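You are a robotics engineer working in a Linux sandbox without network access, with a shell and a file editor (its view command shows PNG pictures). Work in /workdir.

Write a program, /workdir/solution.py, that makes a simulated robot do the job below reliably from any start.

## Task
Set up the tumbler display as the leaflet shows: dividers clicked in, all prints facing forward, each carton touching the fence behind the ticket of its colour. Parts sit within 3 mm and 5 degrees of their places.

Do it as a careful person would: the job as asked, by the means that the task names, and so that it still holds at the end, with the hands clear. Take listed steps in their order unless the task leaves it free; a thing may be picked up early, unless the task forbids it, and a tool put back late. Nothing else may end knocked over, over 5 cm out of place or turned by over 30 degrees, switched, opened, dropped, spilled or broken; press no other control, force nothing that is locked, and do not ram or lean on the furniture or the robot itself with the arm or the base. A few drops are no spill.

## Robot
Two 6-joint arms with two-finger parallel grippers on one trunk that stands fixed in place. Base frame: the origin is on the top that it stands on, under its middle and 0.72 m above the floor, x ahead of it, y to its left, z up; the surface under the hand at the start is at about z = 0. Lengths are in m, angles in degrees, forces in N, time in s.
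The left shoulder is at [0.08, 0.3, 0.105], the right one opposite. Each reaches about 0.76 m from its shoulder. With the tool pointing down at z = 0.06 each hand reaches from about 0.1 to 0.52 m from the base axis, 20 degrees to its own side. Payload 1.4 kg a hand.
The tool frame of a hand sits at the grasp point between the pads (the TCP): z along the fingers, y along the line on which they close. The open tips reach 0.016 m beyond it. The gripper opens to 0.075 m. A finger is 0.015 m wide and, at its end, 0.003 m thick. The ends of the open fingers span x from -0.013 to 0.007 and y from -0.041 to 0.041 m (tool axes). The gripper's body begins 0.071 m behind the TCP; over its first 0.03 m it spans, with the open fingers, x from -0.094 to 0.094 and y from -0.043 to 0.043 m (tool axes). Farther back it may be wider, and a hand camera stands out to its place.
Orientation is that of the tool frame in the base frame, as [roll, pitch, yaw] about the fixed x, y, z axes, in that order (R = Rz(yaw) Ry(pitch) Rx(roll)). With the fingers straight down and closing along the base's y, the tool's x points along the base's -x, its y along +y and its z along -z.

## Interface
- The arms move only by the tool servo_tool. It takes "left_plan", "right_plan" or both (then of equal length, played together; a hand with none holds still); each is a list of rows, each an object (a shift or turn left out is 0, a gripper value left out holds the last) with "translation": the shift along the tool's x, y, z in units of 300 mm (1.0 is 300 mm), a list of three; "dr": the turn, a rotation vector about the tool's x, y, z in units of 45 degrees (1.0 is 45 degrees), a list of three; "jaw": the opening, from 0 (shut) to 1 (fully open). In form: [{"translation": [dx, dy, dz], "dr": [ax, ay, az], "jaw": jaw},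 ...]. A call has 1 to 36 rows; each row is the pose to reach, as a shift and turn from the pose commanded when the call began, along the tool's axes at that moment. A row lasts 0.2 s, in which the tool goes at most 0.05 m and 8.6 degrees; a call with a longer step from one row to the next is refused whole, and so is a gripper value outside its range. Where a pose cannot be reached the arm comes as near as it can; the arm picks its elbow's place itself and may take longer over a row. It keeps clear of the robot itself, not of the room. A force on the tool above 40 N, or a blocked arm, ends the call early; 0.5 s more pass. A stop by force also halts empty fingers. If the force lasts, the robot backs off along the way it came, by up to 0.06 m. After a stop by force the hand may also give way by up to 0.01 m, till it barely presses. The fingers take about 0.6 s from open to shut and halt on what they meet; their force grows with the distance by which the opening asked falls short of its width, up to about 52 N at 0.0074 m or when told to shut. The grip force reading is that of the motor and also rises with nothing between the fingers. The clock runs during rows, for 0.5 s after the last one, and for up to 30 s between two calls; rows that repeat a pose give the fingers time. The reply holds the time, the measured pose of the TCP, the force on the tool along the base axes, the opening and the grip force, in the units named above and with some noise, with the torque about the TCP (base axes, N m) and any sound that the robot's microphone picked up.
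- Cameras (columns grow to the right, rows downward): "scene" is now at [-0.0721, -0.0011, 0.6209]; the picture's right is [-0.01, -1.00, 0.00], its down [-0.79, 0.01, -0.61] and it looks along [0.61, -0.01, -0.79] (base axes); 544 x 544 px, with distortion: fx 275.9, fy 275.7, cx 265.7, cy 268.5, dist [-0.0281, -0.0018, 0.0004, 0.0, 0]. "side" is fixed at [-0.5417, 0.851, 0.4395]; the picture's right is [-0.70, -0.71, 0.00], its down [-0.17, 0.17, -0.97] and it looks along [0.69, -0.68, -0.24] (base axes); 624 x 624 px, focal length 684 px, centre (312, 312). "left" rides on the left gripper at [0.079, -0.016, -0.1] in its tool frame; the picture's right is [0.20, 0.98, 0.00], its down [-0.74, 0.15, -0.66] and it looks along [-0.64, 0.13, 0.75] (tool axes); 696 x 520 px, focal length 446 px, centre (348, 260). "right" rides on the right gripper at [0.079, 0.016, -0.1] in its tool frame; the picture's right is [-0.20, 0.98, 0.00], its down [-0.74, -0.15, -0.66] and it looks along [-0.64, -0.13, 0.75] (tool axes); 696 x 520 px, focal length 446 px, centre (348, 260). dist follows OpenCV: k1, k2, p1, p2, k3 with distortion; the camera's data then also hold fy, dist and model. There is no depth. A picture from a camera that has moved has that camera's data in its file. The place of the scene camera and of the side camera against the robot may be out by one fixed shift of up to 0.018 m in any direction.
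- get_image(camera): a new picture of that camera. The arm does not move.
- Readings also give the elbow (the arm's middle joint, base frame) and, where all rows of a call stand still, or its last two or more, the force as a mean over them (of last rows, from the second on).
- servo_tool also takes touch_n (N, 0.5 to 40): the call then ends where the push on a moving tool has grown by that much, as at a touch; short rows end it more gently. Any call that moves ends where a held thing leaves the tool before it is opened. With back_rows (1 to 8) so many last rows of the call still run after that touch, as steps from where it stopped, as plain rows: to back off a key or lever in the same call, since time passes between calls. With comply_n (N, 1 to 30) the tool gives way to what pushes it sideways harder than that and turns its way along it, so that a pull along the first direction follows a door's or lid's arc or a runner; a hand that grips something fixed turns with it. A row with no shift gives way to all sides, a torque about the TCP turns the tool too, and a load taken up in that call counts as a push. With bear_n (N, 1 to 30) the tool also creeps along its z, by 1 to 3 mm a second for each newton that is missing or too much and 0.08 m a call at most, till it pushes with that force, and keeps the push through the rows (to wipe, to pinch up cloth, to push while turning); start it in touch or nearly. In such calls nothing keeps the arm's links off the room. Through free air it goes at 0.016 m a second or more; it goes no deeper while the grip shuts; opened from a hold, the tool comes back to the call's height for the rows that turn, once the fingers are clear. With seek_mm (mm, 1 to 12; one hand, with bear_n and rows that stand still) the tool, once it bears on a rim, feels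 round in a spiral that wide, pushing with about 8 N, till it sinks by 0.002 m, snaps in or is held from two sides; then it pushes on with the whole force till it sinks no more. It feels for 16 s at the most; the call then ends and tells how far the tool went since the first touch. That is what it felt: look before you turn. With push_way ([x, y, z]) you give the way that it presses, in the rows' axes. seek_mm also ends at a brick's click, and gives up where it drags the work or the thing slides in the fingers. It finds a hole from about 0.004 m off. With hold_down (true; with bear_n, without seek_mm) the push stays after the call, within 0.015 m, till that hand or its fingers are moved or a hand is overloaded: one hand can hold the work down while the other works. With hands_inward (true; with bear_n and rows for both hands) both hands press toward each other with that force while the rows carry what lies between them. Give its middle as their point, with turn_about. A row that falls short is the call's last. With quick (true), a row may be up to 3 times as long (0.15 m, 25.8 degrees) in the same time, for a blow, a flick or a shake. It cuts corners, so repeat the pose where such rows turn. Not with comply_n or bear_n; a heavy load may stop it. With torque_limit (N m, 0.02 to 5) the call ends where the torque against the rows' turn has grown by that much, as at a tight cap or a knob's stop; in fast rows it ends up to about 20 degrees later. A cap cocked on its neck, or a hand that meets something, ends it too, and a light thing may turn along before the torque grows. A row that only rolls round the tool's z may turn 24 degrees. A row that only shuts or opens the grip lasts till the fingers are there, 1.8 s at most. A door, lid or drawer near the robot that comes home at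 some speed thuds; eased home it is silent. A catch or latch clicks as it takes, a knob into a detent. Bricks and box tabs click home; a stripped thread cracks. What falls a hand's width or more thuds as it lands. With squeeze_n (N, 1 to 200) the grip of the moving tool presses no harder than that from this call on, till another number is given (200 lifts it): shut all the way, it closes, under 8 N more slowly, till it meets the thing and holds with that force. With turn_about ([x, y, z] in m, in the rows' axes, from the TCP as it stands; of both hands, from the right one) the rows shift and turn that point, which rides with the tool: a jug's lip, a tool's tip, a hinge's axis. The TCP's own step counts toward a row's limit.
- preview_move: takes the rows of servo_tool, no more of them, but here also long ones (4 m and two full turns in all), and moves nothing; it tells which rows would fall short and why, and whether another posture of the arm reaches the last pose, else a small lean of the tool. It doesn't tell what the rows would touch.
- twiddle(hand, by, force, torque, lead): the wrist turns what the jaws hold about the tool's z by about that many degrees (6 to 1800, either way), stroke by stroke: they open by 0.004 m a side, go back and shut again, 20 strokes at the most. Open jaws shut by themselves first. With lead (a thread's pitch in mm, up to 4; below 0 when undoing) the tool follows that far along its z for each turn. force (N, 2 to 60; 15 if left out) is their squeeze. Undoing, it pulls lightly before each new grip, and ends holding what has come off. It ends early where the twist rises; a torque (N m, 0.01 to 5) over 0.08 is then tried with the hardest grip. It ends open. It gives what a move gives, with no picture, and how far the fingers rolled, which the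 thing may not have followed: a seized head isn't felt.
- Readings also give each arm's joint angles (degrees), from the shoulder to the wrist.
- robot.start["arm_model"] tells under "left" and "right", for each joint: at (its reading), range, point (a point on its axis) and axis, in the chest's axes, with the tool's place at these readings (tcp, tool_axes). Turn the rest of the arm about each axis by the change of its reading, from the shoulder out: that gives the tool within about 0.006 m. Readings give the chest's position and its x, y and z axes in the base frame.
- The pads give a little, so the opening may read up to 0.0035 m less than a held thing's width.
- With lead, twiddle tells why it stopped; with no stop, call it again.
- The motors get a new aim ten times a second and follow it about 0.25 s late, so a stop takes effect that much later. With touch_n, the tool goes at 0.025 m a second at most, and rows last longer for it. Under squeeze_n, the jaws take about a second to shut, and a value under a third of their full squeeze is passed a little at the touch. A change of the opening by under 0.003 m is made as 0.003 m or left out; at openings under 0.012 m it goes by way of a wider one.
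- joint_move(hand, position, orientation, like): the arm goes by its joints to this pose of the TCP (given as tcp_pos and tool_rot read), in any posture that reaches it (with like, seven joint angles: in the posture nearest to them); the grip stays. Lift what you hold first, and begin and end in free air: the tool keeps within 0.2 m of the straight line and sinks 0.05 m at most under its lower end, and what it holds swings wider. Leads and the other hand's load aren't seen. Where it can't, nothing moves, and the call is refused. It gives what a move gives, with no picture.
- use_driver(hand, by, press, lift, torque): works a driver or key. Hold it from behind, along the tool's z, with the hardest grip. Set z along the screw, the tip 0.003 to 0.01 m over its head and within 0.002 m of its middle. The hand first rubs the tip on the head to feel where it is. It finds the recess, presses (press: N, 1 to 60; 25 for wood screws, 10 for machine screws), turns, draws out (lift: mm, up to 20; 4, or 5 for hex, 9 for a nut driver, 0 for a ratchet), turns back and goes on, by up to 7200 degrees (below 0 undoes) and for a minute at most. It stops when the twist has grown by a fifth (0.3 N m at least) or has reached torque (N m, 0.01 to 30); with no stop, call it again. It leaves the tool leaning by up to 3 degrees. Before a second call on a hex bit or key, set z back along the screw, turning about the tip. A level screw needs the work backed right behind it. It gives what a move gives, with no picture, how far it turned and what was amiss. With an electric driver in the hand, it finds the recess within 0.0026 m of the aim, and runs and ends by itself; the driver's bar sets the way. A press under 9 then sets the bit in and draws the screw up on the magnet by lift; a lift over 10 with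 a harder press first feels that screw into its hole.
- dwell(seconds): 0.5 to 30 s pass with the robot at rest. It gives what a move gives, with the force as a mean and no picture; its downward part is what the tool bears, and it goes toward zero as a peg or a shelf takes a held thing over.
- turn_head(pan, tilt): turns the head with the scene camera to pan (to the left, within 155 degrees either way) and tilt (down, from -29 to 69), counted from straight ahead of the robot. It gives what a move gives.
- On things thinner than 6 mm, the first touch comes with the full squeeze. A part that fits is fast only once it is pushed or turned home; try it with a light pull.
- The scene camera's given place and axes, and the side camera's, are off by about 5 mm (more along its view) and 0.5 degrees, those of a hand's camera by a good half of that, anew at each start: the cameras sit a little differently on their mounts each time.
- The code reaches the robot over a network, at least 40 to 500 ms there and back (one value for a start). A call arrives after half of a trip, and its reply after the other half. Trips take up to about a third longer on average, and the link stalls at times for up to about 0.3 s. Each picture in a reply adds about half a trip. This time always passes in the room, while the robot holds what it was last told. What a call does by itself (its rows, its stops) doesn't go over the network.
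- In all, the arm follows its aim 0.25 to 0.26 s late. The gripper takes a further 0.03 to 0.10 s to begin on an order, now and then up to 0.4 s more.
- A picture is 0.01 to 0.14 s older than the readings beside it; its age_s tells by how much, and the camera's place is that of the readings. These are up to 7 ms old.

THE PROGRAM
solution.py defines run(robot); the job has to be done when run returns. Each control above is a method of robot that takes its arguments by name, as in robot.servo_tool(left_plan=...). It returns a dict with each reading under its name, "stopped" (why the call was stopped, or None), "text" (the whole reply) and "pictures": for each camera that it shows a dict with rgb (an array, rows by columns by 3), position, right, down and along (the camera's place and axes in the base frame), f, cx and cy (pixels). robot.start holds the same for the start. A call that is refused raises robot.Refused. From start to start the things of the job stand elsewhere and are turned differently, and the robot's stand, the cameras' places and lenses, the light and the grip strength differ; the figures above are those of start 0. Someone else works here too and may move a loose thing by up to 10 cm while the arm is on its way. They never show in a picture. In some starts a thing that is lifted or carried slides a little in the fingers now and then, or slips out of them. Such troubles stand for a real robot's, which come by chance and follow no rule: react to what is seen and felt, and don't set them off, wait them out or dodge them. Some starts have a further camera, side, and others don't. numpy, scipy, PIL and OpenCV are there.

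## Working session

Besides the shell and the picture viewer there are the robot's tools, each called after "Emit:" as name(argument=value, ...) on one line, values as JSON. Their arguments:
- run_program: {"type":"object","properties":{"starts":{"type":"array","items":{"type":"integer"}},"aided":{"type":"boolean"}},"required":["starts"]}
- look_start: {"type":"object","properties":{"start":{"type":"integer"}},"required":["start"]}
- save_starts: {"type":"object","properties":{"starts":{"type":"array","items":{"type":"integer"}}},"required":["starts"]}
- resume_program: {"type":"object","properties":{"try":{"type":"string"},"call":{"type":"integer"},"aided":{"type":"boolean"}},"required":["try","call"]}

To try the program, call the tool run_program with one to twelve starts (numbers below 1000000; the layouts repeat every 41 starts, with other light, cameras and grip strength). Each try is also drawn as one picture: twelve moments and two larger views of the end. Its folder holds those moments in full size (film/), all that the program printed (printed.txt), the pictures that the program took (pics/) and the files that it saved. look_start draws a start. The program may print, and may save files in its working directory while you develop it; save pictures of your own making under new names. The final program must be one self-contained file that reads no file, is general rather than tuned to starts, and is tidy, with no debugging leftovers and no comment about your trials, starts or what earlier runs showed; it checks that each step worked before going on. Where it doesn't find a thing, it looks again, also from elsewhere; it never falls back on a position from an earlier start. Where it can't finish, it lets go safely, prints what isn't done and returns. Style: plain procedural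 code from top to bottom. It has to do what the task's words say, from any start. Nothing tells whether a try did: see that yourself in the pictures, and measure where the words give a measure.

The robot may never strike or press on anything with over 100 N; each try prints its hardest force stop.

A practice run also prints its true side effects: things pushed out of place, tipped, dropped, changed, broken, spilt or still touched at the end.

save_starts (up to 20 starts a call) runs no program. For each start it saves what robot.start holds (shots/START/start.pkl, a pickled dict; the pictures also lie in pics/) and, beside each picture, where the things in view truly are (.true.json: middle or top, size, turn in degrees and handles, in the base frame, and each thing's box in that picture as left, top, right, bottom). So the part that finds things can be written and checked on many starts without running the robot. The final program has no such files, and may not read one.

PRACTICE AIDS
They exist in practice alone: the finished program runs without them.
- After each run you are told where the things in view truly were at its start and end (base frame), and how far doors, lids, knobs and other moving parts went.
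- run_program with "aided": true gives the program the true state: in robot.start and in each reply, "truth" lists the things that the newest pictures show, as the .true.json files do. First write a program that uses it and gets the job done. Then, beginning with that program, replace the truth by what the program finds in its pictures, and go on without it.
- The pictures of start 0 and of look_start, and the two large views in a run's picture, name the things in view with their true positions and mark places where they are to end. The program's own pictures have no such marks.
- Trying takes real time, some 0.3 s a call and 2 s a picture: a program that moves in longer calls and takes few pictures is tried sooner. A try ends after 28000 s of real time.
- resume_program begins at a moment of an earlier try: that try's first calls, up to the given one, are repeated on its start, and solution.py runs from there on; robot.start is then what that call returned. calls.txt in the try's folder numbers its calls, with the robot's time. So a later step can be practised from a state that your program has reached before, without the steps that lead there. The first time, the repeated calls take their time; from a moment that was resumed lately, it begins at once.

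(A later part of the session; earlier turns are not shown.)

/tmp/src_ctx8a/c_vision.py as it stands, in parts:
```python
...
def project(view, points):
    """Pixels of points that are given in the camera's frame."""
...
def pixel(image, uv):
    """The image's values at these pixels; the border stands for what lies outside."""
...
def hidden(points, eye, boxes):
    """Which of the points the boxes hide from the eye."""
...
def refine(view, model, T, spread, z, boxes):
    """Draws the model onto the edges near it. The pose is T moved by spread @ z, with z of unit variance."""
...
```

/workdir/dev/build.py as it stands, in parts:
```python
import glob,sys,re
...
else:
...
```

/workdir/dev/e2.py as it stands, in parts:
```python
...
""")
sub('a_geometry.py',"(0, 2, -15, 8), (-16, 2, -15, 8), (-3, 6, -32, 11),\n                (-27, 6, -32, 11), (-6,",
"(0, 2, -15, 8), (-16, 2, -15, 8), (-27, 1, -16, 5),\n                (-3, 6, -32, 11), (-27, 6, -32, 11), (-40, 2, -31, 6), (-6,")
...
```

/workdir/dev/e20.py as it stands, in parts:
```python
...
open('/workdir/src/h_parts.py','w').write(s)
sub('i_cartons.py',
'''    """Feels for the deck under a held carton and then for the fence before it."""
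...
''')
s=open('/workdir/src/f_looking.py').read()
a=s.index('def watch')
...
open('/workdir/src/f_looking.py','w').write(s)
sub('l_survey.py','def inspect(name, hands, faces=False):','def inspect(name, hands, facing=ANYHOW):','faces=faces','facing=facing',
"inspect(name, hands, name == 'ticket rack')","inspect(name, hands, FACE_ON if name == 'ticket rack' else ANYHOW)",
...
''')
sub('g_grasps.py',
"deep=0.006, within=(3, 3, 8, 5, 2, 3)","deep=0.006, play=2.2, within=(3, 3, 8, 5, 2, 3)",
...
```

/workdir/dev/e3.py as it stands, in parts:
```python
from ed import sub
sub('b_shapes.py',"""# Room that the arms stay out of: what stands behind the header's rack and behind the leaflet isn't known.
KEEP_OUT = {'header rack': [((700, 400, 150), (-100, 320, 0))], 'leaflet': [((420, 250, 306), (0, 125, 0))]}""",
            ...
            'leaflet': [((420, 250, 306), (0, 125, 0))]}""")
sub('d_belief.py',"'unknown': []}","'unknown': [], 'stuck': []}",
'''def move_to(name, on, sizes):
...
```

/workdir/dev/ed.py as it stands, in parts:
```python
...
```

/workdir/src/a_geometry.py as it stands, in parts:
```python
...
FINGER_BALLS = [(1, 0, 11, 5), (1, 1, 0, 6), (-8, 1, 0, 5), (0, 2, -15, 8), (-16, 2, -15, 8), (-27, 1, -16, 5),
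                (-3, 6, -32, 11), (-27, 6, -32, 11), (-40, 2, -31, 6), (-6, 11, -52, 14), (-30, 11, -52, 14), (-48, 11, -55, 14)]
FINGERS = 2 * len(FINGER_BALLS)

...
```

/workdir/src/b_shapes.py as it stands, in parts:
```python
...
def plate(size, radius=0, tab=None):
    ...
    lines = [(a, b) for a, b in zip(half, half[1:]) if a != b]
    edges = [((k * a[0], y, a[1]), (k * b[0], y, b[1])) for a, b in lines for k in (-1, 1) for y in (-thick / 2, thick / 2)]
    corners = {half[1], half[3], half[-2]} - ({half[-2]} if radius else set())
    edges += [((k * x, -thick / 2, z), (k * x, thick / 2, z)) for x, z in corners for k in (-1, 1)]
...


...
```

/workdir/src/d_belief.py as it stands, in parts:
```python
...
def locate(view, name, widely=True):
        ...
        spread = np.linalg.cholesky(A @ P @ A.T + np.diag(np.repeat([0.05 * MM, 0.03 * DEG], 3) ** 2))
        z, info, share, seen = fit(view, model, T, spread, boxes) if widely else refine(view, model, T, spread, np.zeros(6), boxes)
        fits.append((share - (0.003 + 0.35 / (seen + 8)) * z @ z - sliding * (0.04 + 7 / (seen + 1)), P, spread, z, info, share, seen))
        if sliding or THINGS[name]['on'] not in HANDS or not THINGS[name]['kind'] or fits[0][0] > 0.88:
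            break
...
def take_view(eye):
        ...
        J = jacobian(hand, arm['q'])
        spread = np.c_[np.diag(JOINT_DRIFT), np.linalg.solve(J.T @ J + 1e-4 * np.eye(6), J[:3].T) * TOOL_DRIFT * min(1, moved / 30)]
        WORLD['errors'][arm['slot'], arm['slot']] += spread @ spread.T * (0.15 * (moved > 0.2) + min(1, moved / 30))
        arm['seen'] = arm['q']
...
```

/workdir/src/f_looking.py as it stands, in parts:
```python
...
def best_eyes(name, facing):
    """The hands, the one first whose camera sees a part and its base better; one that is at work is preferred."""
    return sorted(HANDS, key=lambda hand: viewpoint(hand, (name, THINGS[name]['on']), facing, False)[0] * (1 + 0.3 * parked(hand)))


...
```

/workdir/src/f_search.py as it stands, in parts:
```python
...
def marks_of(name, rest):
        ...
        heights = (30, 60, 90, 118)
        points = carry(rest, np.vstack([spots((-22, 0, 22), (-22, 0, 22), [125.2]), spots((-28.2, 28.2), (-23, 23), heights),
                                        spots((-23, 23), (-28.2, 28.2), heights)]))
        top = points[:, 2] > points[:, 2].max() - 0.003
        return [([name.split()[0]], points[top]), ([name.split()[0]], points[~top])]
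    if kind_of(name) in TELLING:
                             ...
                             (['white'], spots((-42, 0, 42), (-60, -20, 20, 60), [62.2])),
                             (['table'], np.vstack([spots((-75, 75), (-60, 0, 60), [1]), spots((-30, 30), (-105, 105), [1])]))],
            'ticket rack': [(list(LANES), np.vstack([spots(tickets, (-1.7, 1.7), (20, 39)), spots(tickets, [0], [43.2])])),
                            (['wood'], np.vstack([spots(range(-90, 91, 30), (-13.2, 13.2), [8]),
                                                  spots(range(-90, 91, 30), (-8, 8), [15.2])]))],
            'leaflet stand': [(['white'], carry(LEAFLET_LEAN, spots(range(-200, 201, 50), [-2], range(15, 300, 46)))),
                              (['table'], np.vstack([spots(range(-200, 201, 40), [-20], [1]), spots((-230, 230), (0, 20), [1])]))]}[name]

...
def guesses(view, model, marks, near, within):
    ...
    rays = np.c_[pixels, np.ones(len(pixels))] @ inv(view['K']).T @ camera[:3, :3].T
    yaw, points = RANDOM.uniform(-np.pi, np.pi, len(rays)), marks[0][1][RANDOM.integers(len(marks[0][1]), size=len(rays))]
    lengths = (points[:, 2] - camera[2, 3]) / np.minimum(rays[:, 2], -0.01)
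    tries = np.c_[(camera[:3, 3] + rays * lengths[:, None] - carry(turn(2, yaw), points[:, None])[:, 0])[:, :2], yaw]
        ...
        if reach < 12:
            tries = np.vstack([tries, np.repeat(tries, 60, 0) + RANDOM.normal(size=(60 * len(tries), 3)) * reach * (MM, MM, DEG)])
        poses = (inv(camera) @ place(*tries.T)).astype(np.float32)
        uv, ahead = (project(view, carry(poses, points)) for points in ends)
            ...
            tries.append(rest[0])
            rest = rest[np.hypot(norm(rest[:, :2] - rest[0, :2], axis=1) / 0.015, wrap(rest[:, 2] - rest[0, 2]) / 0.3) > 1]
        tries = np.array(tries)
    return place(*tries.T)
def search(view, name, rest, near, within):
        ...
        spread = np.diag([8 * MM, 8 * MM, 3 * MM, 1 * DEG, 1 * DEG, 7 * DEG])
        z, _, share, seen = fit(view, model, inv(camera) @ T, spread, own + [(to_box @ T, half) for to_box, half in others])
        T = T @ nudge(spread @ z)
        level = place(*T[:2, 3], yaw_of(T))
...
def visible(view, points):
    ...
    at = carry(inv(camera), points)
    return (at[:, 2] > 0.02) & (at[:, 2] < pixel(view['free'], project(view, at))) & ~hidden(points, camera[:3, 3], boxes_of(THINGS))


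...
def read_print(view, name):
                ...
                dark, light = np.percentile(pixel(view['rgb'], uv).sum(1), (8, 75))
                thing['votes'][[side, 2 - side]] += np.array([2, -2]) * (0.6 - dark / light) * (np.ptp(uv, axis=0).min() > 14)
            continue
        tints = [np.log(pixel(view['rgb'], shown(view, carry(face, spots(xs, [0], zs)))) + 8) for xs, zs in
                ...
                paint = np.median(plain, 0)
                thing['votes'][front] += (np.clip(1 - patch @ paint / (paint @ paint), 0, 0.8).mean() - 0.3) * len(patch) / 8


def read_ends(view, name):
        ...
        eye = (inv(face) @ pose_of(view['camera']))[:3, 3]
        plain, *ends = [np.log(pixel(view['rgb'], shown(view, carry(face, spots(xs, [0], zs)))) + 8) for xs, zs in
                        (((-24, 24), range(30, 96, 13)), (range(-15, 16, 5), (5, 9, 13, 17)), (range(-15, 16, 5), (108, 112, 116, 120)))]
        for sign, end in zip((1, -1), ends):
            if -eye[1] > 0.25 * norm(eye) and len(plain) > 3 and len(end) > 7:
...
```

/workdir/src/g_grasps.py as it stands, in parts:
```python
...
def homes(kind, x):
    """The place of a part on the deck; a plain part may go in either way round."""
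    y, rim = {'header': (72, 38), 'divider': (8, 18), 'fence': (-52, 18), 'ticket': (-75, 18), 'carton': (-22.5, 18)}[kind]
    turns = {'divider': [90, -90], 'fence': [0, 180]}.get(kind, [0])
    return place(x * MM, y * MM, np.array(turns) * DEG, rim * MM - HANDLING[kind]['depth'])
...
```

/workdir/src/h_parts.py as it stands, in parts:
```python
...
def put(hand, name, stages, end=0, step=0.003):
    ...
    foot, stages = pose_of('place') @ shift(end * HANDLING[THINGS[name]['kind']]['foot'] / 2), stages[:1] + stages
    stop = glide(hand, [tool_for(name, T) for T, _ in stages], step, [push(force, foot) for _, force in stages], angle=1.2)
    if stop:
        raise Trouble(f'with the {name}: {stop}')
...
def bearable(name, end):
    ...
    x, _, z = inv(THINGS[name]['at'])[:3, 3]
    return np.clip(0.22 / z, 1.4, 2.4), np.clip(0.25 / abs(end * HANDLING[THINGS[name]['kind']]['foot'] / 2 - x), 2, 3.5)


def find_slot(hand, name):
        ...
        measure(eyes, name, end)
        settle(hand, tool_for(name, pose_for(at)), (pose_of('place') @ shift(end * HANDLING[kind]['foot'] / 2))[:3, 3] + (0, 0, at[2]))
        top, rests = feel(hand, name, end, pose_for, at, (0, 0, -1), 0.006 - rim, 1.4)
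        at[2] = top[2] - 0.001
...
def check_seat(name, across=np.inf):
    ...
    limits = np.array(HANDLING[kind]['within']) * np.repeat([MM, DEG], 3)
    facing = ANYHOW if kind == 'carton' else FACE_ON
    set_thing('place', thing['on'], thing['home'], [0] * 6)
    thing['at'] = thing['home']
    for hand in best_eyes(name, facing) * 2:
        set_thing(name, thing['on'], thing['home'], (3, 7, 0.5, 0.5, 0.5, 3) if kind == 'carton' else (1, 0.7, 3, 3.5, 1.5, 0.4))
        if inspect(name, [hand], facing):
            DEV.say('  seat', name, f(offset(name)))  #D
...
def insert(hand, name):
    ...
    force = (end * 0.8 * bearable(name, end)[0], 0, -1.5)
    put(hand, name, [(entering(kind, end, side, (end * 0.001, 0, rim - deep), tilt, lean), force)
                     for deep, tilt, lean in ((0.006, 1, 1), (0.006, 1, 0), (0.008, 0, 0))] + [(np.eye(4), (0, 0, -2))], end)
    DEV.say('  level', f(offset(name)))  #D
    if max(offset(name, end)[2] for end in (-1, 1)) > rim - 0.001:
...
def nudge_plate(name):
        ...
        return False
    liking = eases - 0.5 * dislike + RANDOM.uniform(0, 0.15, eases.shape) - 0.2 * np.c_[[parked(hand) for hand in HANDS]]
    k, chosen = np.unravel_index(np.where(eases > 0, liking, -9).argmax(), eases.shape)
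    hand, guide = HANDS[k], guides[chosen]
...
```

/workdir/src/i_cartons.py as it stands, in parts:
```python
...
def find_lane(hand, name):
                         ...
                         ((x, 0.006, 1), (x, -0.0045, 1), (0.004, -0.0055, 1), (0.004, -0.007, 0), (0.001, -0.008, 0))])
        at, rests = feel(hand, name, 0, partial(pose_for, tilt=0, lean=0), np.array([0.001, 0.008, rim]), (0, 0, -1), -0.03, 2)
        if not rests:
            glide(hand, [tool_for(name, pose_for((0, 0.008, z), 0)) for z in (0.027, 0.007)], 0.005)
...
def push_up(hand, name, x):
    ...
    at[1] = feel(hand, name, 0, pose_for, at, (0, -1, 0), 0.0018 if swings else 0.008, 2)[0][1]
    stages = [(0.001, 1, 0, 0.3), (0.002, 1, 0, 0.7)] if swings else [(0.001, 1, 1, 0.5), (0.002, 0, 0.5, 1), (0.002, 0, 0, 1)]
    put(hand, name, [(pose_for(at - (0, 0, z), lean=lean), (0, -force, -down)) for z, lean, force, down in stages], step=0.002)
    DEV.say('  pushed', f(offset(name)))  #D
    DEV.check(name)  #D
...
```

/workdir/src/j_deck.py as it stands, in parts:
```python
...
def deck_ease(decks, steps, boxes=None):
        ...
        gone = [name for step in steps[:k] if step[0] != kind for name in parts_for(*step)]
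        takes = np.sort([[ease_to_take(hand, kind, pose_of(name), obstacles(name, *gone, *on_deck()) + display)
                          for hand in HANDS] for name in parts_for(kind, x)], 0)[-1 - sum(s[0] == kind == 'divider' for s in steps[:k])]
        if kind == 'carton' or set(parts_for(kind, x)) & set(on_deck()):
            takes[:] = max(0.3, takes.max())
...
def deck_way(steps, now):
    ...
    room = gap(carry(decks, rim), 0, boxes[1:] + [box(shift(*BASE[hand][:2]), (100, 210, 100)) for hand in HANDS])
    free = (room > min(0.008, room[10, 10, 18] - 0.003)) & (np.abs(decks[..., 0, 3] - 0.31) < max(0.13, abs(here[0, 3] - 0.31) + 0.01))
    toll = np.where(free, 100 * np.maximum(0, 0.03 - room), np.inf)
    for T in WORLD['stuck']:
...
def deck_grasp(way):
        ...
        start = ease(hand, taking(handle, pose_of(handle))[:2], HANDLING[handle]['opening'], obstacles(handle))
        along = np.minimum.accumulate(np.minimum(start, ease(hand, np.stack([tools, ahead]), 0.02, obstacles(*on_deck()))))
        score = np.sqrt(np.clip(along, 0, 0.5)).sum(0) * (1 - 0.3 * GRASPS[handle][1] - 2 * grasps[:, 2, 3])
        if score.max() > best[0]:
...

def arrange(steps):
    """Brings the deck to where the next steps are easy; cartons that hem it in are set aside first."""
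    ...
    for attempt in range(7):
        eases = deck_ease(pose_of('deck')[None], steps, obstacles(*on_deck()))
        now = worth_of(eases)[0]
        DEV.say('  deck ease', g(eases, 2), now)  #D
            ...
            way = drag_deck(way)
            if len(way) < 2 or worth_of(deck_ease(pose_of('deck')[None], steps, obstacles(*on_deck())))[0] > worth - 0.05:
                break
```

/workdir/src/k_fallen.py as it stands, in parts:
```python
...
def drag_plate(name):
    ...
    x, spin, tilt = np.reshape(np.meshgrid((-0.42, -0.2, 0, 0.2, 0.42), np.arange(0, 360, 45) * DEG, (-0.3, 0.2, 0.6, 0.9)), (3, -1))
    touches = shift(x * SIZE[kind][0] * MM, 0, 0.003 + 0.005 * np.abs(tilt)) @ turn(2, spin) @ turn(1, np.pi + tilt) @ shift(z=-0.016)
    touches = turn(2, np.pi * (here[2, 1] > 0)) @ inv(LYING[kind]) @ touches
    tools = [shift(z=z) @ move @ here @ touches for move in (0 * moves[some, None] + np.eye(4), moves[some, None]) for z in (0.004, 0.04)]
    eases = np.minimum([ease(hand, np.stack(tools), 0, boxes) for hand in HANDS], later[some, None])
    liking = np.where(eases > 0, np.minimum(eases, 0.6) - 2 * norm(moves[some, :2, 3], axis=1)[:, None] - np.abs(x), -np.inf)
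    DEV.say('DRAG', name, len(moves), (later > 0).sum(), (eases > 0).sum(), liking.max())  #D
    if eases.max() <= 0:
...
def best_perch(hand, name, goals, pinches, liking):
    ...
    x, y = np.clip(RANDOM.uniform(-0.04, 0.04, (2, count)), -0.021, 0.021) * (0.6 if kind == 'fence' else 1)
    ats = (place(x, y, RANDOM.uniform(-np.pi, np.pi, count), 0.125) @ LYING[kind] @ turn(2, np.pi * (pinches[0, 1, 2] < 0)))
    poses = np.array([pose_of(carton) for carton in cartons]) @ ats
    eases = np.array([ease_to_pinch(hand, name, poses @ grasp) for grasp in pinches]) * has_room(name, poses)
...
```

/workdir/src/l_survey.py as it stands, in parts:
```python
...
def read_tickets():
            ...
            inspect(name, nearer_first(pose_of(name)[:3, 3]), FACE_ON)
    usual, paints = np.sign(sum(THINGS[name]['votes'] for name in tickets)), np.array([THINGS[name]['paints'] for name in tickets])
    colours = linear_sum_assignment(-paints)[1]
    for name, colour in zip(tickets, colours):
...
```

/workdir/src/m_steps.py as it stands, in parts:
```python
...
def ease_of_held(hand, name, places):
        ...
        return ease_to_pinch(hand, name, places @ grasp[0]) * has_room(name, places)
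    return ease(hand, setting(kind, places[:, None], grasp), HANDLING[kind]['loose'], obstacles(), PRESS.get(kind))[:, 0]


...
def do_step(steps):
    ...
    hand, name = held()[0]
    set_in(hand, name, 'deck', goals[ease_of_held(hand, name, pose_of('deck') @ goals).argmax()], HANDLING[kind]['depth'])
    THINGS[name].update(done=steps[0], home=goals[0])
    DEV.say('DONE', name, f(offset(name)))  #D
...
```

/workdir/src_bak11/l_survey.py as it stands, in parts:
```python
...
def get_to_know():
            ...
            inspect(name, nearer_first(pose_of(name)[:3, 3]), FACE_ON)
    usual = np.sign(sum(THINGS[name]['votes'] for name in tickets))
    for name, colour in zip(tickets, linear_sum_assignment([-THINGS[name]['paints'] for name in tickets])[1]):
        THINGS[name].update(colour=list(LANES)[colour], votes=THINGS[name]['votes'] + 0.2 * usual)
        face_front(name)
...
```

```bash
cd /workdir/dev; python3 - <<'E'
from ed import sub
sub('a_geometry', """                (-3, 6, -32, 11), (-27, 6, -32, 11), (-40, 2, -31, 6), (-6, 11, -52, 14), (-30, 11, -52, 14), (-48, 11, -55, 14)]""",
"""                (-3, 6, -32, 11), (-27, 6, -32, 11), (-40, 2, -31, 6),
                (-6, 11, -52, 14), (-30, 11, -52, 14), (-48, 11, -55, 14)]""")
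sub('b_shapes', """    edges = [((k * a[0], y, a[1]), (k * b[0], y, b[1])) for a, b in lines for k in (-1, 1) for y in (-thick / 2, thick / 2)]""",
"""    edges = [((k * a[0], y, a[1]), (k * b[0], y, b[1]))
             for a, b in lines for k in (-1, 1) for y in (-thick / 2, thick / 2)]""")
sub('d_belief', """        z, info, share, seen = fit(view, model, T, spread, boxes) if widely else refine(view, model, T, spread, np.zeros(6), boxes)
        fits.append((share - (0.003 + 0.35 / (seen + 8)) * z @ z - sliding * (0.04 + 7 / (seen + 1)), P, spread, z, info, share, seen))
""", """        if widely:
            z, info, share, seen = fit(view, model, T, spread, boxes)
        else:
            z, info, share, seen = refine(view, model, T, spread, np.zeros(6), boxes)
        score = share - (0.003 + 0.35 / (seen + 8)) * z @ z - sliding * (0.04 + 7 / (seen + 1))
        fits.append((score, P, spread, z, info, share, seen))
""", """        spread = np.c_[np.diag(JOINT_DRIFT), np.linalg.solve(J.T @ J + 1e-4 * np.eye(6), J[:3].T) * TOOL_DRIFT * min(1, moved / 30)]
""", """        shifts = np.linalg.solve(J.T @ J + 1e-4 * np.eye(6), J[:3].T)
        spread = np.c_[np.diag(JOINT_DRIFT), shifts * TOOL_DRIFT * min(1, moved / 30)]
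""")
sub('f_looking', """    return sorted(HANDS, key=lambda hand: viewpoint(hand, (name, THINGS[name]['on']), facing, False)[0] * (1 + 0.3 * parked(hand)))
""", """    names = name, THINGS[name]['on']
    return sorted(HANDS, key=lambda hand: viewpoint(hand, names, facing, False)[0] * (1 + 0.3 * parked(hand)))
""")
sub('f_search', """        points = carry(rest, np.vstack([spots((-22, 0, 22), (-22, 0, 22), [125.2]), spots((-28.2, 28.2), (-23, 23), heights),
                                        spots((-23, 23), (-28.2, 28.2), heights)]))
""", """        points = carry(rest, np.vstack([spots((-22, 0, 22), (-22, 0, 22), [125.2]),
                                        spots((-28.2, 28.2), (-23, 23), heights),
                                        spots((-23, 23), (-28.2, 28.2), heights)]))
""", """                             (['table'], np.vstack([spots((-75, 75), (-60, 0, 60), [1]), spots((-30, 30), (-105, 105), [1])]))],
            'ticket rack': [(list(LANES), np.vstack([spots(tickets, (-1.7, 1.7), (20, 39)), spots(tickets, [0], [43.2])])),
""", """                             (['table'], np.vstack([spots((-75, 75), (-60, 0, 60), [1]),
                                                    spots((-30, 30), (-105, 105), [1])]))],
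            'ticket rack': [(list(LANES), np.vstack([spots(tickets, (-1.7, 1.7), (20, 39)),
                                                     spots(tickets, [0], [43.2])])),
""", """    yaw, points = RANDOM.uniform(-np.pi, np.pi, len(rays)), marks[0][1][RANDOM.integers(len(marks[0][1]), size=len(rays))]
""", """    yaw = RANDOM.uniform(-np.pi, np.pi, len(rays))
    points = marks[0][1][RANDOM.integers(len(marks[0][1]), size=len(rays))]
""", """            tries = np.vstack([tries, np.repeat(tries, 60, 0) + RANDOM.normal(size=(60 * len(tries), 3)) * reach * (MM, MM, DEG)])
""", """            noise = RANDOM.normal(size=(60 * len(tries), 3)) * reach * (MM, MM, DEG)
            tries = np.vstack([tries, np.repeat(tries, 60, 0) + noise])
""", """            rest = rest[np.hypot(norm(rest[:, :2] - rest[0, :2], axis=1) / 0.015, wrap(rest[:, 2] - rest[0, 2]) / 0.3) > 1]
""", """            apart = rest - rest[0]
            rest = rest[np.hypot(norm(apart[:, :2], axis=1) / 0.015, wrap(apart[:, 2]) / 0.3) > 1]
""", """        z, _, share, seen = fit(view, model, inv(camera) @ T, spread, own + [(to_box @ T, half) for to_box, half in others])
""", """        around = [(to_box @ T, half) for to_box, half in others]
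        z, _, share, seen = fit(view, model, inv(camera) @ T, spread, own + around)
""", """    return (at[:, 2] > 0.02) & (at[:, 2] < pixel(view['free'], project(view, at))) & ~hidden(points, camera[:3, 3], boxes_of(THINGS))
""", """    in_view = (at[:, 2] > 0.02) & (at[:, 2] < pixel(view['free'], project(view, at)))
    return in_view & ~hidden(points, camera[:3, 3], boxes_of(THINGS))
""", """                thing['votes'][[side, 2 - side]] += np.array([2, -2]) * (0.6 - dark / light) * (np.ptp(uv, axis=0).min() > 14)
""", """                if np.ptp(uv, axis=0).min() > 14:
                    thing['votes'][[side, 2 - side]] += np.array([2, -2]) * (0.6 - dark / light)
""", """                thing['votes'][front] += (np.clip(1 - patch @ paint / (paint @ paint), 0, 0.8).mean() - 0.3) * len(patch) / 8
""", """                paleness = np.clip(1 - patch @ paint / (paint @ paint), 0, 0.8).mean()
                thing['votes'][front] += (paleness - 0.3) * len(patch) / 8
""", """        plain, *ends = [np.log(pixel(view['rgb'], shown(view, carry(face, spots(xs, [0], zs)))) + 8) for xs, zs in
                        (((-24, 24), range(30, 96, 13)), (range(-15, 16, 5), (5, 9, 13, 17)), (range(-15, 16, 5), (108, 112, 116, 120)))]
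""", """        patches = [((-24, 24), range(30, 96, 13))] + [(range(-15, 16, 5), range(z, z + 13, 4)) for z in (5, 108)]
        plain, *ends = [np.log(pixel(view['rgb'], shown(view, carry(face, spots(xs, [0], zs)))) + 8)
                        for xs, zs in patches]
""")
sub('g_grasps', """    y, rim = {'header': (72, 38), 'divider': (8, 18), 'fence': (-52, 18), 'ticket': (-75, 18), 'carton': (-22.5, 18)}[kind]
""", """    y = {'header': 72, 'divider': 8, 'fence': -52, 'ticket': -75, 'carton': -22.5}[kind]
    rim = 38 if kind == 'header' else 18
""", """    \"\"\"How far the fingers at these poses, as the motors read them, are from what the robot keeps free round its base.\"\"\"""",
"""    \"\"\"How far the fingers at these poses, as the motors read them, are from the zone kept free round the base.\"\"\"""")
sub('h_parts', """    return np.clip(0.22 / z, 1.4, 2.4), np.clip(0.25 / abs(end * HANDLING[THINGS[name]['kind']]['foot'] / 2 - x), 2, 3.5)
""", """    lever = abs(end * HANDLING[THINGS[name]['kind']]['foot'] / 2 - x)
    return np.clip(0.22 / z, 1.4, 2.4), np.clip(0.25 / lever, 2, 3.5)
""", """    stop = glide(hand, [tool_for(name, T) for T, _ in stages], step, [push(force, foot) for _, force in stages], angle=1.2)
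""", """    pushes = [push(force, foot) for _, force in stages]
    stop = glide(hand, [tool_for(name, T) for T, _ in stages], step, pushes, angle=1.2)
""", """        settle(hand, tool_for(name, pose_for(at)), (pose_of('place') @ shift(end * HANDLING[kind]['foot'] / 2))[:3, 3] + (0, 0, at[2]))
""", """        corner = pose_of('place') @ shift(end * HANDLING[kind]['foot'] / 2)
        settle(hand, tool_for(name, pose_for(at)), corner[:3, 3] + (0, 0, at[2]))
""", """    facing = ANYHOW if kind == 'carton' else FACE_ON
""", """    facing, sizes = (ANYHOW, (3, 7, 0.5, 0.5, 0.5, 3)) if kind == 'carton' else (FACE_ON, (1, 0.7, 3, 3.5, 1.5, 0.4))
""", """thing['home'], (3, 7, 0.5, 0.5, 0.5, 3) if kind == 'carton' else (1, 0.7, 3, 3.5, 1.5, 0.4))
""", """thing['home'], sizes)
""", """    put(hand, name, [(entering(kind, end, side, (end * 0.001, 0, rim - deep), tilt, lean), force)
                     for deep, tilt, lean in ((0.006, 1, 1), (0.006, 1, 0), (0.008, 0, 0))] + [(np.eye(4), (0, 0, -2))], end)
""", """    levelling = [(entering(kind, end, side, (end * 0.001, 0, rim - deep), tilt, lean), force)
                 for deep, tilt, lean in ((0.006, 1, 1), (0.006, 1, 0), (0.008, 0, 0))]
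    put(hand, name, levelling + [(np.eye(4), (0, 0, -2))], end)
""", """    liking = eases - 0.5 * dislike + RANDOM.uniform(0, 0.15, eases.shape) - 0.2 * np.c_[[parked(hand) for hand in HANDS]]
""", """    idle = np.c_[[parked(hand) for hand in HANDS]]
    liking = eases - 0.5 * dislike + RANDOM.uniform(0, 0.15, eases.shape) - 0.2 * idle
""")
sub('i_cartons', """    \"\"\"Stands a carton that has fallen over on its foot again. Where no grasp does that, it is first turned as it lies.\"\"\"""",
"""    \"\"\"Stands a fallen carton on its foot again. Where no grasp does that, it is first turned as it lies.\"\"\"""",
"""        at, rests = feel(hand, name, 0, partial(pose_for, tilt=0, lean=0), np.array([0.001, 0.008, rim]), (0, 0, -1), -0.03, 2)
""", """        level = partial(pose_for, tilt=0, lean=0)
        at, rests = feel(hand, name, 0, level, np.array([0.001, 0.008, rim]), (0, 0, -1), -0.03, 2)
""", """    stages = [(0.001, 1, 0, 0.3), (0.002, 1, 0, 0.7)] if swings else [(0.001, 1, 1, 0.5), (0.002, 0, 0.5, 1), (0.002, 0, 0, 1)]
    put(hand, name, [(pose_for(at - (0, 0, z), lean=lean), (0, -force, -down)) for z, lean, force, down in stages], step=0.002)
""", """    if swings:
        stages = [(0.001, 1, 0, 0.3), (0.002, 1, 0, 0.7)]
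    else:
        stages = [(0.001, 1, 1, 0.5), (0.002, 0, 0.5, 1), (0.002, 0, 0, 1)]
    stages = [(pose_for(at - (0, 0, z), lean=lean), (0, -force, -down)) for z, lean, force, down in stages]
    put(hand, name, stages, step=0.002)
""")
sub('j_deck', """        takes = np.sort([[ease_to_take(hand, kind, pose_of(name), obstacles(name, *gone, *on_deck()) + display)
                          for hand in HANDS] for name in parts_for(kind, x)], 0)[-1 - sum(s[0] == kind == 'divider' for s in steps[:k])]
""", """        takes = [[ease_to_take(hand, kind, pose_of(name), obstacles(name, *gone, *on_deck()) + display)
                  for hand in HANDS] for name in parts_for(kind, x)]
        takes = np.sort(takes, 0)[-1 - sum(step[0] == kind == 'divider' for step in steps[:k])]
""", """    free = (room > min(0.008, room[10, 10, 18] - 0.003)) & (np.abs(decks[..., 0, 3] - 0.31) < max(0.13, abs(here[0, 3] - 0.31) + 0.01))
""", """    in_reach = np.abs(decks[..., 0, 3] - 0.31) < max(0.13, abs(here[0, 3] - 0.31) + 0.01)
    free = in_reach & (room > min(0.008, room[10, 10, 18] - 0.003))
""", """        along = np.minimum.accumulate(np.minimum(start, ease(hand, np.stack([tools, ahead]), 0.02, obstacles(*on_deck()))))
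""", """        along = ease(hand, np.stack([tools, ahead]), 0.02, obstacles(*on_deck()))
        along = np.minimum.accumulate(np.minimum(start, along))
""", """            if len(way) < 2 or worth_of(deck_ease(pose_of('deck')[None], steps, obstacles(*on_deck())))[0] > worth - 0.05:
""", """            if len(way) < 2 or worth_of(ease_as_it_stands(steps))[0] > worth - 0.05:
""", """        eases = deck_ease(pose_of('deck')[None], steps, obstacles(*on_deck()))
""", """        eases = ease_as_it_stands(steps)
""", """def arrange(steps):""", """def ease_as_it_stands(steps):
    return deck_ease(pose_of('deck')[None], steps, obstacles(*on_deck()))


def arrange(steps):""")
sub('k_fallen', """    \"\"\"Poses of the tool on a lying plate's edges, with the fingertips level with its back; how much each is disliked.\"\"\"""",
"""    \"\"\"Poses of the tool on a lying plate's edges, the fingertips level with its back; how much each is disliked.\"\"\"""",
"""    \"\"\"The hand and the pinch for a lying plate: if it can be, one that brings it to a perch. None, if it is boxed in.\"\"\"""",
"""    \"\"\"The hand and the pinch for a lying plate, at best one that brings it to a perch. None, if it is boxed in.\"\"\"""",
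"""    touches = shift(x * SIZE[kind][0] * MM, 0, 0.003 + 0.005 * np.abs(tilt)) @ turn(2, spin) @ turn(1, np.pi + tilt) @ shift(z=-0.016)
    touches = turn(2, np.pi * (here[2, 1] > 0)) @ inv(LYING[kind]) @ touches
    tools = [shift(z=z) @ move @ here @ touches for move in (0 * moves[some, None] + np.eye(4), moves[some, None]) for z in (0.004, 0.04)]
""", """    tips = shift(x * SIZE[kind][0] * MM, 0, 0.003 + 0.005 * np.abs(tilt)) @ turn(2, spin) @ turn(1, np.pi + tilt)
    touches = turn(2, np.pi * (here[2, 1] > 0)) @ inv(LYING[kind]) @ tips @ shift(z=-0.016)
    ends = 0 * moves[some, None] + np.eye(4), moves[some, None]
    tools = [shift(z=z) @ move @ here @ touches for move in ends for z in (0.004, 0.04)]
""", """    liking = np.where(eases > 0, np.minimum(eases, 0.6) - 2 * norm(moves[some, :2, 3], axis=1)[:, None] - np.abs(x), -np.inf)
""", """    far = norm(moves[some, :2, 3], axis=1)[:, None]
    liking = np.where(eases > 0, np.minimum(eases, 0.6) - 2 * far - np.abs(x), -np.inf)
""", """    ats = (place(x, y, RANDOM.uniform(-np.pi, np.pi, count), 0.125) @ LYING[kind] @ turn(2, np.pi * (pinches[0, 1, 2] < 0)))
""", """    lying = LYING[kind] @ turn(2, np.pi * (pinches[0, 1, 2] < 0))
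    ats = place(x, y, RANDOM.uniform(-np.pi, np.pi, count), 0.125) @ lying
""")
sub('l_survey', """    usual, paints = np.sign(sum(THINGS[name]['votes'] for name in tickets)), np.array([THINGS[name]['paints'] for name in tickets])
""", """    usual = np.sign(sum(THINGS[name]['votes'] for name in tickets))
    paints = np.array([THINGS[name]['paints'] for name in tickets])
""")
sub('m_steps', """    return ease(hand, setting(kind, places[:, None], grasp), HANDLING[kind]['loose'], obstacles(), PRESS.get(kind))[:, 0]
""", """    tools = setting(kind, places[:, None], grasp)
    return ease(hand, tools, HANDLING[kind]['loose'], obstacles(), PRESS.get(kind))[:, 0]
""", """    set_in(hand, name, 'deck', goals[ease_of_held(hand, name, pose_of('deck') @ goals).argmax()], HANDLING[kind]['depth'])
""", """    goal = goals[ease_of_held(hand, name, pose_of('deck') @ goals).argmax()]
    set_in(hand, name, 'deck', goal, HANDLING[kind]['depth'])
""", """    \"\"\"Looks over the parts of these kinds, and stands upright what leans. Gives the steps that have to be done again.\"\"\"""",
"""    \"\"\"Looks over the parts of these kinds, and stands upright what leans. Gives the steps to be done again.\"\"\"""",
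"""    \"\"\"Takes a hand away from where it was working and parks it. It keeps what it holds, but for a carton in its lane.\"\"\"""",
"""    \"\"\"Takes a hand away from its work and parks it. It keeps what it holds, but for a carton in its lane.\"\"\"""")
E
python3 wrap.py write; cat dbg.py | head -120
```

```text
    half += [(length / 2 - radius * (1 - np.cos(a)), height - radius * (1 - np.sin(a)))
             for a in np.arange(4) * 30 * DEG]

LYING = {kind: shift(0, -height / 2 * MM, thick / 2 * MM) @ turn(0, -90 * DEG)
         for kind, (_, thick, height) in SIZE.items()}

    costs = [sum(blur(view, camera, name, boxes, balls) for name in names)
             for camera in fk(hand, q) @ camera_mount(hand)]

                              (['table'], np.vstack([spots(range(-200, 201, 40), [-20], [1]),
                                                     spots((-230, 230), (0, 20), [1])]))]}[name]

    points = spots(np.linspace(-0.42, 0.42, 8) * length, (-thick / 2 - 0.2, thick / 2 + 0.2),
                   (0.6 * height, 0.9 * height))

                  'carton': ([0], [107, 92]), 'ticket': ([-6, 0, 6], [37]),
                  'deck': (np.arange(-90, 91, 30), [38])}[kind]

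    dislike = [abs(abs(x) - best) / SIZE[kind][0] + (a / 70) ** 2 * (0.2 if kind == 'header' else 1)
               for x, _, a in spots]

FENCE_SPOTS = [(x, a, face) for x in np.linspace(-0.099, 0.099, 13) for a in (-0.5, -0.25, 0, 0.25, 0.5)
               for face in (0, np.pi)]

    q = ik(hand, np.array([[tool_for(name, entering(kind, *way, (0, 0, z))) for way in ways]
                           for z in (rim + 0.02, rim - 0.005)]))

    liking = [2 * bearable(name, end)[1] + 2 * end * goal[1, 0] - 3 * side * goal[1, 1] * (kind == 'fence')
              for end, side in ways]

    places = place(RANDOM.uniform(0.15, 0.48, 3000), RANDOM.uniform(-0.6, 0.6, 3000),
                   RANDOM.uniform(-np.pi, np.pi, 3000))

    x, spin, tilt = np.reshape(np.meshgrid((-0.42, -0.2, 0, 0.2, 0.42), np.arange(0, 360, 45) * DEG,
                                           (-0.3, 0.2, 0.6, 0.9)), (3, -1))

LEFT
import os,pickle,time
class DEV:
    n=0; last=None; im=None; log=[]; out='.'; quiet=False; truth=None
    def draw(im,view,model,T,boxes,col,scale=1):
        k,uv,n=in_sight(view,model,T,boxes)
        for u in uv: cv2.circle(im,tuple((((u+.5)*scale-.5)*16).astype(int)),12,col,-1,cv2.LINE_AA,4)
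    def image(view,scale=1):
        im=np.clip(view['rgb'][...,::-1],0,255).astype('u1').copy()
        return cv2.resize(im,None,fx=scale,fy=scale,interpolation=cv2.INTER_CUBIC)
    def located(view,name,m,T0,T1,boxes,share,seen,z,found):
        if view['rgb'] is not DEV.last: DEV.last=view['rgb']; DEV.n+=1; DEV.im=DEV.image(view); DEV.row=0
        if not found: DEV.draw(DEV.im,view,m,T0,boxes,(255,0,255))
        DEV.draw(DEV.im,view,m,T1,boxes,(0,255,0) if found else (0,0,255)); DEV.row+=1
        cv2.putText(DEV.im,f'{DEV.n} {name} {share:.2f} {seen} z{norm(z):.1f}',(4,len(DEV.im)-16*DEV.row+10),0,.5,(0,255,255),1,cv2.LINE_AA)
        cv2.imwrite(f'{DEV.out}/v{DEV.n:03d}.jpg',DEV.im)
        v=twist(inv(T0)@T1)
        if not DEV.quiet: print(f'    v{DEV.n} {view["camera"][:5]} {name} {"ok" if found else "MISS"} {share:.2f}/{seen} z={norm(z):.1f}',f(v))
def f(v):
    v=np.asarray(v)
    if v.shape==(4,4): v=twist(v)
    return '['+' '.join('%.1f'%x for x in v[:3]/MM)+(' | '+' '.join('%.1f'%x for x in v[3:]/DEG) if len(v)>3 else '')+']'
def g(v,k=1): return '['+' '.join('%.*f'%(k,x) for x in np.ravel(v))+']'
def _sent(hand,part,opening,options,reply):
    DEV.log.append(('move',hand,np.vstack([ARMS[hand]['aim'],part]),ARMS[hand]['q'],opening,options,{k:v for k,v in reply.items() if k!='truth'}))
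    if reply.get('truth'): DEV.truth=reply['truth']
DEV.sent=_sent
DEV.say=lambda *a:print(*a,flush=True)
def _true(x):
    return place(*x['centre'][:2],x['yaw']*DEG+(np.pi/2 if 'divider' in x['name'] else 0),x['centre'][2])
def _check(name):
    tr=WORLD['robot'].truth if hasattr(WORLD['robot'],'truth') else None
    if not tr: return
    D=[x for x in tr if 'deck' in x['name']]; k=THINGS[name]['kind']; c=pose_of(name)@shift(z=SIZE[k][2]/2e3)
    X=[x for x in tr if k in x['name']]
    if not D or not X: return
    x=min(X,key=lambda x:norm(x['centre']-c[:3,3])); D=place(*D[0]['centre'][:2],D[0]['yaw']*DEG)
    print('  TRUE',name,'in deck',f((inv(D)@_true(x))[:3,3]),'believed',f((inv(pose_of('deck'))@c)[:3,3]),'tilt',x['tilt'],'yaw',round(np.degrees(yaw_of(inv(D)@_true(x)))),x['foot_top_z'])
DEV.check=_check
def _end():
    tr=WORLD['robot'].get_image(camera='scene').get('truth') or []
    D=[place(*x['centre'][:2],x['yaw']*DEG) for x in tr if 'deck' in x['name']]
    for x in tr if D else []: print('END',x['name'],f((inv(D[0])@_true(x))[:3,3]),'tilt',x['tilt'],'yaw',round(np.degrees(yaw_of(inv(D[0])@_true(x)))))
DEV.end=_end
DEV.trail=[]; DEV.placed={}
def _felt(way,start,held):
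    k=int(np.abs(way).argmax()); t=np.array(DEV.trail); DEV.trail=[]
    print('  feel',g(way,0),'from',f(start),'to',f(t[-1,:3]*MM),'held' if held else 'free',len(t))
    print('    trail',' '.join('%.1f%s/%.1f'%(r[k],'' if k==2 else ',%.1f'%r[2],r[3]) for r in t))
DEV.felt=_felt
def _moved(tr):
    D=[place(*x['centre'][:2],x['yaw']*DEG) for x in tr if 'deck' in x['name']]
    for x in tr if D else []:
        p=(inv(D[0])@_true(x))[:3,3]/MM; z=[v for k,v in (('carton',81),('ticket',26),('fence',25),('divider',36)) if k in x['name']]
        if z and abs(p[0])<110 and abs(p[1])<86 and abs(p[2]-z[0])<2:
            key=(x['name'],round(p[0]/33)); v=np.r_[p[:2],x['tilt']]; old=DEV.placed.get(key)
            if old is None or (np.abs(v-old)>(2.4,2.2,2.5)).any():
                if old is not None: print('  MOVED',key,g(old),'->',g(v),'v',DEV.n)
                DEV.placed[key]=v
class Spy:
    def __init__(s,r): s.r=r; s.truth=r.start.get('truth'); s.start=r.start; s.Refused=r.Refused
    def __getattr__(s,k):
        def call(**kw):
            r=getattr(s.r,k)(**kw)
            DEV.pics+=k=='get_image'
            if k=='get_image' and r.get('truth'): s.truth=r['truth']; _moved(s.truth)
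            return r
        return call
def setup_truth(robot):
    begin(robot if isinstance(robot,Spy) else Spy(robot))
    add_truth(robot.start['truth'])
def add_truth(tr):
    O={}
    for x in tr: O.setdefault(x['name'],[]).append(place(*x['centre'][:2],x['yaw']*DEG))
    def add(n,k,on,T,s):
        if n not in THINGS: set_thing(n,on,T,s,kind=k,shape=SHAPES[k])
    F=(4,4,.1,.02,.02,1)
    if 'display deck' in O: add('deck','deck',None,O['display deck'][0],F)
    if 'header board' in O:
        H=O['header board'][0]; add('header rack','header rack',None,H,F); add('header','header','header rack',shift(z=.005),IN_SLOT); add('fence','fence','header rack',shift(0,-.046,.005),IN_SLOT)
        add('divider rack','divider rack',None,H@place(.03,-.174,np.pi/2),F)
        for i in range(4): add(f'divider {i+1}','divider','divider rack',shift(0,.04*i-.06,.006),IN_SLOT)
        add('ticket rack','ticket rack',None,H@shift(.58,-.214),F)
        for c,x in (('blue',-.062),('yellow',0),('pink',.062)): add(f'ticket {round(x/.062)+2}','ticket','ticket rack',shift(x,0,.005),IN_SLOT); THINGS[f'ticket {round(x/.062)+2}']['colour']=c
    for i,T in enumerate(O.get('little tumbler carton',[])): add(list(LANES)[i]+' carton','carton',None,T,F); THINGS[list(LANES)[i]+' carton'].update(colour=list(LANES)[i],votes=np.array([1.,0,0,0]))
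    if 'leaflet' in O and 'leaflet' not in THINGS: set_thing('leaflet',None,O['leaflet'][0]@shift(0,-.094)@LEAFLET_LEAN,(4,4,4,1,1,1),kind='leaflet',shape=SHAPES['leaflet'])
def run(robot):
    import traceback,sys
    old=sys.stdout; sys.stdout=open('out.txt','w',buffering=1)
    try: run2(Spy(robot)); DEV.end()
    except Exception: traceback.print_exc(file=sys.stdout); print('CRASH'); old.write(traceback.format_exc()[-200:])
    finally: pickle.dump(DEV.log,open('log.pkl','wb')); sys.stdout=old
DEV.pics=0; DEV.ring=[]; DEV.troubles=0
def snapshot():
    import copy
    return copy.deepcopy(({n:{k:v for k,v in t.items() if k!='shape'} for n,t in THINGS.items()},{h:dict(a,heard='') for h,a in ARMS.items()},WORLD['errors'],DEV.pics,DEV.n))
def restore(s):
    import copy
    T,A,WORLD['errors'],DEV.pics,DEV.n=copy.deepcopy(s); THINGS.clear(); THINGS.update(T); ARMS.update(A)
    for n,t in THINGS.items(): t['shape']=SHAPES.get(t['kind'] or n) if 'fingers' not in n else finger_shape(n.split()[0],.075)
_take_view=take_view
def take_view(eye):
    DEV.ring=DEV.ring[-11:]+[(eye,snapshot())]
    return _take_view(eye)
def _trouble(self,*a):
    Exception.__init__(self,*a)
    if 'OFFLINE' in globals(): return
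    import traceback
    DEV.troubles+=1; print('RAISE',DEV.troubles,*a,'@',' '.join(x.name for x in traceback.extract_stack()[-7:-1]),'call',len(DEV.log)+DEV.pics)
    if DEV.troubles<12: pickle.dump(DEV.ring+[('now',snapshot())],open(f'trouble{DEV.troubles}.pkl','wb'))
Trouble.__init__=_trouble

def doubt_between(name, on, T):
    A = outward(inv(T)) @ (errors_of(name) - errors_of(on))
    return A @ WORLD['errors'] @ A.T
```

```bash
cd /workdir/dev; python3 - <<'E'
from ed import sub
sub('e_motion', '''def other(hand):''', '''def troubles():
    """What ends a step early: a trouble, a refused call, or a fit or a plan that comes to nothing."""
    return Trouble, WORLD['robot'].Refused, ValueError, LookupError


def other(hand):''')
sub('m_steps', """        except (Trouble, WORLD['robot'].Refused) as trouble:""", """        except troubles() as trouble:""",
"""    arm = ARMS[hand]
    with suppress(Trouble):""", """    arm = ARMS[hand]
    with suppress(*troubles()):""", """    with suppress(Trouble):
        park(hand)""", """    with suppress(*troubles()):
        park(hand)""")
sub('z_run', """    except (Trouble, robot.Refused) as trouble:""", """    except troubles() as trouble:""")
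E
python3 build.py final; python3 names.py | grep -v 'shadows\|unused . \|unused .* in '; cd ..; wc solution.py; awk 'length>120' solution.py | wc -l; grep -n 'DEV\|truth\|open(\|#D' solution.py; grep -n '#' solution.py | grep -v -- '-----' | cut -c1-140; python3 -c "
import time;t=time.time()
import solution;print(time.time()-t)"; head -14 solution.py; cat dev/chk.py
```

```text
unused globals {'run', '_', 'pinch_set', 'grasp_set'}
long lines [] 2706
  2706  18155 134663 solution.py
0
145:# Balls (x, y, z, radius in mm) that cover the links, by the frame that they ride in.
190:# In mm, in a frame at the middle of a thing's foot: x along it, z up, its front toward -y.
195:# Slots in the deck: middle, length along x and y, and height of the rim.
267:# Room to stay out of: the brackets at the racks' ends, and what may stand behind the header's rack and the leaflet.
272:# A thing that has fallen on its back, against the point under its middle.
275:# The parts that stand in each rack, with the places of their slots.
467:# A Kalman filter holds the errors of the arms' joints and the poses of the cameras and the things.
468:# Each thing rides on another ('on'): on the table (None), a rack, the deck or a hand.
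476:# Usual doubts, in mm along and degrees about the three axes.
482:# Mass (kg) and its middle for the links, by the frame that they ride in; how far each joint bends for a N m.
888:# How squarely a camera is to look at a thing's front or back, from and to.
974:# Ranges of hue (degrees) and of saturation.
985:# Points that tell a plate's top from its foot, for they don't show its paint: the notches beside a divider's tab,
986:# the fence's round corners, a ticket's price.
1216:# The steps of the leaflet: each part with its place along the deck, in mm.
1220:# For each kind of thing, in m and degrees: the opening to come with and to let go with, how far the hand stands
1221:# back, how far it lifts, the length of the foot, its depth in the deck, the tilt and lean to go in with and how
1222:# deep, by how many mm and degrees it may seem off its place in the end, and the opening to pinch its edges.
1296:# A ticket goes in leaning forward, for the hand has no room before the cartons. Then the opened
1297:# fingers stand it up, so that it drops home: they are where they would hold it in this pose.
1299:# The poses of the tool from which it nudges a plate upright, how much each is disliked, and the opening to come with.
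1379:# The thing 'place' is where the held part is to go: on the deck, or back in its rack.
2064:# Such a plate is pinched by its edges and laid on a carton, so that it juts out and can be taken by its faces.
2066:# The arm's angles with which it shows the underside of a pinched plate to the other hand.
2314:# What stands on the table, with its height.
0.608004093170166
import re
from contextlib import suppress
from functools import partial

import cv2
import numpy as np
from numpy.linalg import inv, norm
from scipy.ndimage import grey_erosion
from scipy.optimize import linear_sum_assignment
from scipy.spatial.transform import Rotation

MM, DEG = 0.001, np.pi / 180
RANDOM = np.random.default_rng(1)

# stdin: one line a start: "label; kind x y z yaw; ..." (mm), the deck first
import sys,numpy as np
for line in sys.stdin:
    if not line.strip(): continue
    label,*items=[x.split() for x in line.strip().split(';')]
    _,*d=items[0]; X,Y,_,W=map(float,d); P=[(k,np.array(list(map(float,v)))) for k,*v in items[1:]]
    def errs(w):
        c,s=np.cos(np.radians(w)),np.sin(np.radians(w)); out=[]
        for k,(x,y,z,yaw) in P:
            x,y=c*(x-X)+s*(y-Y),-s*(x-X)+c*(y-Y)
            near=lambda xs:min(xs,key=lambda a:abs(a-x))
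            G={'h':(0,72,102),'f':(0,-52,25),'d':(near((-99,-33,33,99)),8,36),'c':(near((-66,0,66)),-22.5,81),'y':(-66,-75,26),'p':(0,-75,26),'b':(66,-75,26)}[k]
            per=180 if k in 'fd' else 360
            out.append((x-G[0],y-G[1],z-G[2],(yaw-W+per/2)%per-per/2))
        return np.array(out)
    ds=[i for i,(k,_) in enumerate(P) if k in 'dytpb']
    w=min(W+np.linspace(-.5,.5,11),key=lambda w:(errs(w)[ds,:2]**2).sum()); E=errs(w)
    print(label[0],len(P),'parts; worst %.1f mm %.0f deg |'%(np.linalg.norm(E[:,:3],axis=1).max(),np.abs(E[:,3]).max()),' '.join('%s(%.1f,%.1f,%.0f)'%(k,*e[:3]) for (k,_),e in zip(P,E) if np.linalg.norm(e[:3])>1.4))
```

```bash
cd /workdir/dev; python3 - <<'E'
from ed import sub
sub('a_geometry', '''import re
from contextlib''', '''"""Sets up the tumbler display as its leaflet shows: header, dividers, fence, cartons, tickets.

All things are found by fitting their edges to the cameras' pictures. The deck is slid to where the arms can work
on it; each part is then taken from its rack, felt into its slot or lane, and looked at once it is in.
"""
import re
from contextlib''')
E
python3 build.py final; cd ..; md5sum solution.py; tail -45 solution.py
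```

```text
a4aa228ce97b0c7485086943c923553b  solution.py

def persist(action, *arguments):
    """Does something, and after trouble tries it again."""
    for attempt in range(8):
        try:
            if attempt:
                recover()
            return action(*arguments)
        except troubles() as trouble:
            print('Trouble:', trouble)
            last = trouble
    raise Trouble(last)


def set_up(steps):
    """Works off the steps. The display is looked over once the cartons are in, and again at the end."""
    for hand in HANDS:
        drive(hand, way_up(hand), 0.025, 7)
        calibrate(hand)
    persist(get_to_know)
    for _ in range(2 * len(STEPS)):
        persist(do_step, steps)
        if steps.pop(0)[0] == 'carton' and steps == STEPS[-3:]:
            steps[:0] = persist(review, 'carton', 'fence')
        if not steps:
            steps[:0] = persist(review, 'carton', 'header', 'fence', 'ticket', 'carton')
        if not steps:
            return
    raise Trouble('parts keep coming out of place')


def run(robot):
    begin(robot)
    steps = list(STEPS)
    try:
        set_up(steps)
        print('The display is set up.')
    except troubles() as trouble:
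        left = ', '.join(f'the {kind} at {x} mm' for kind, x in steps)
        print(f'Not done: {left or "the last check"} ({trouble}).')
    for action in (put_back, lay_down):
        with suppress(Trouble):
            persist(lambda: [action(hand, name) for hand, name in held()])
    for hand in HANDS:
        get_clear(hand)
```

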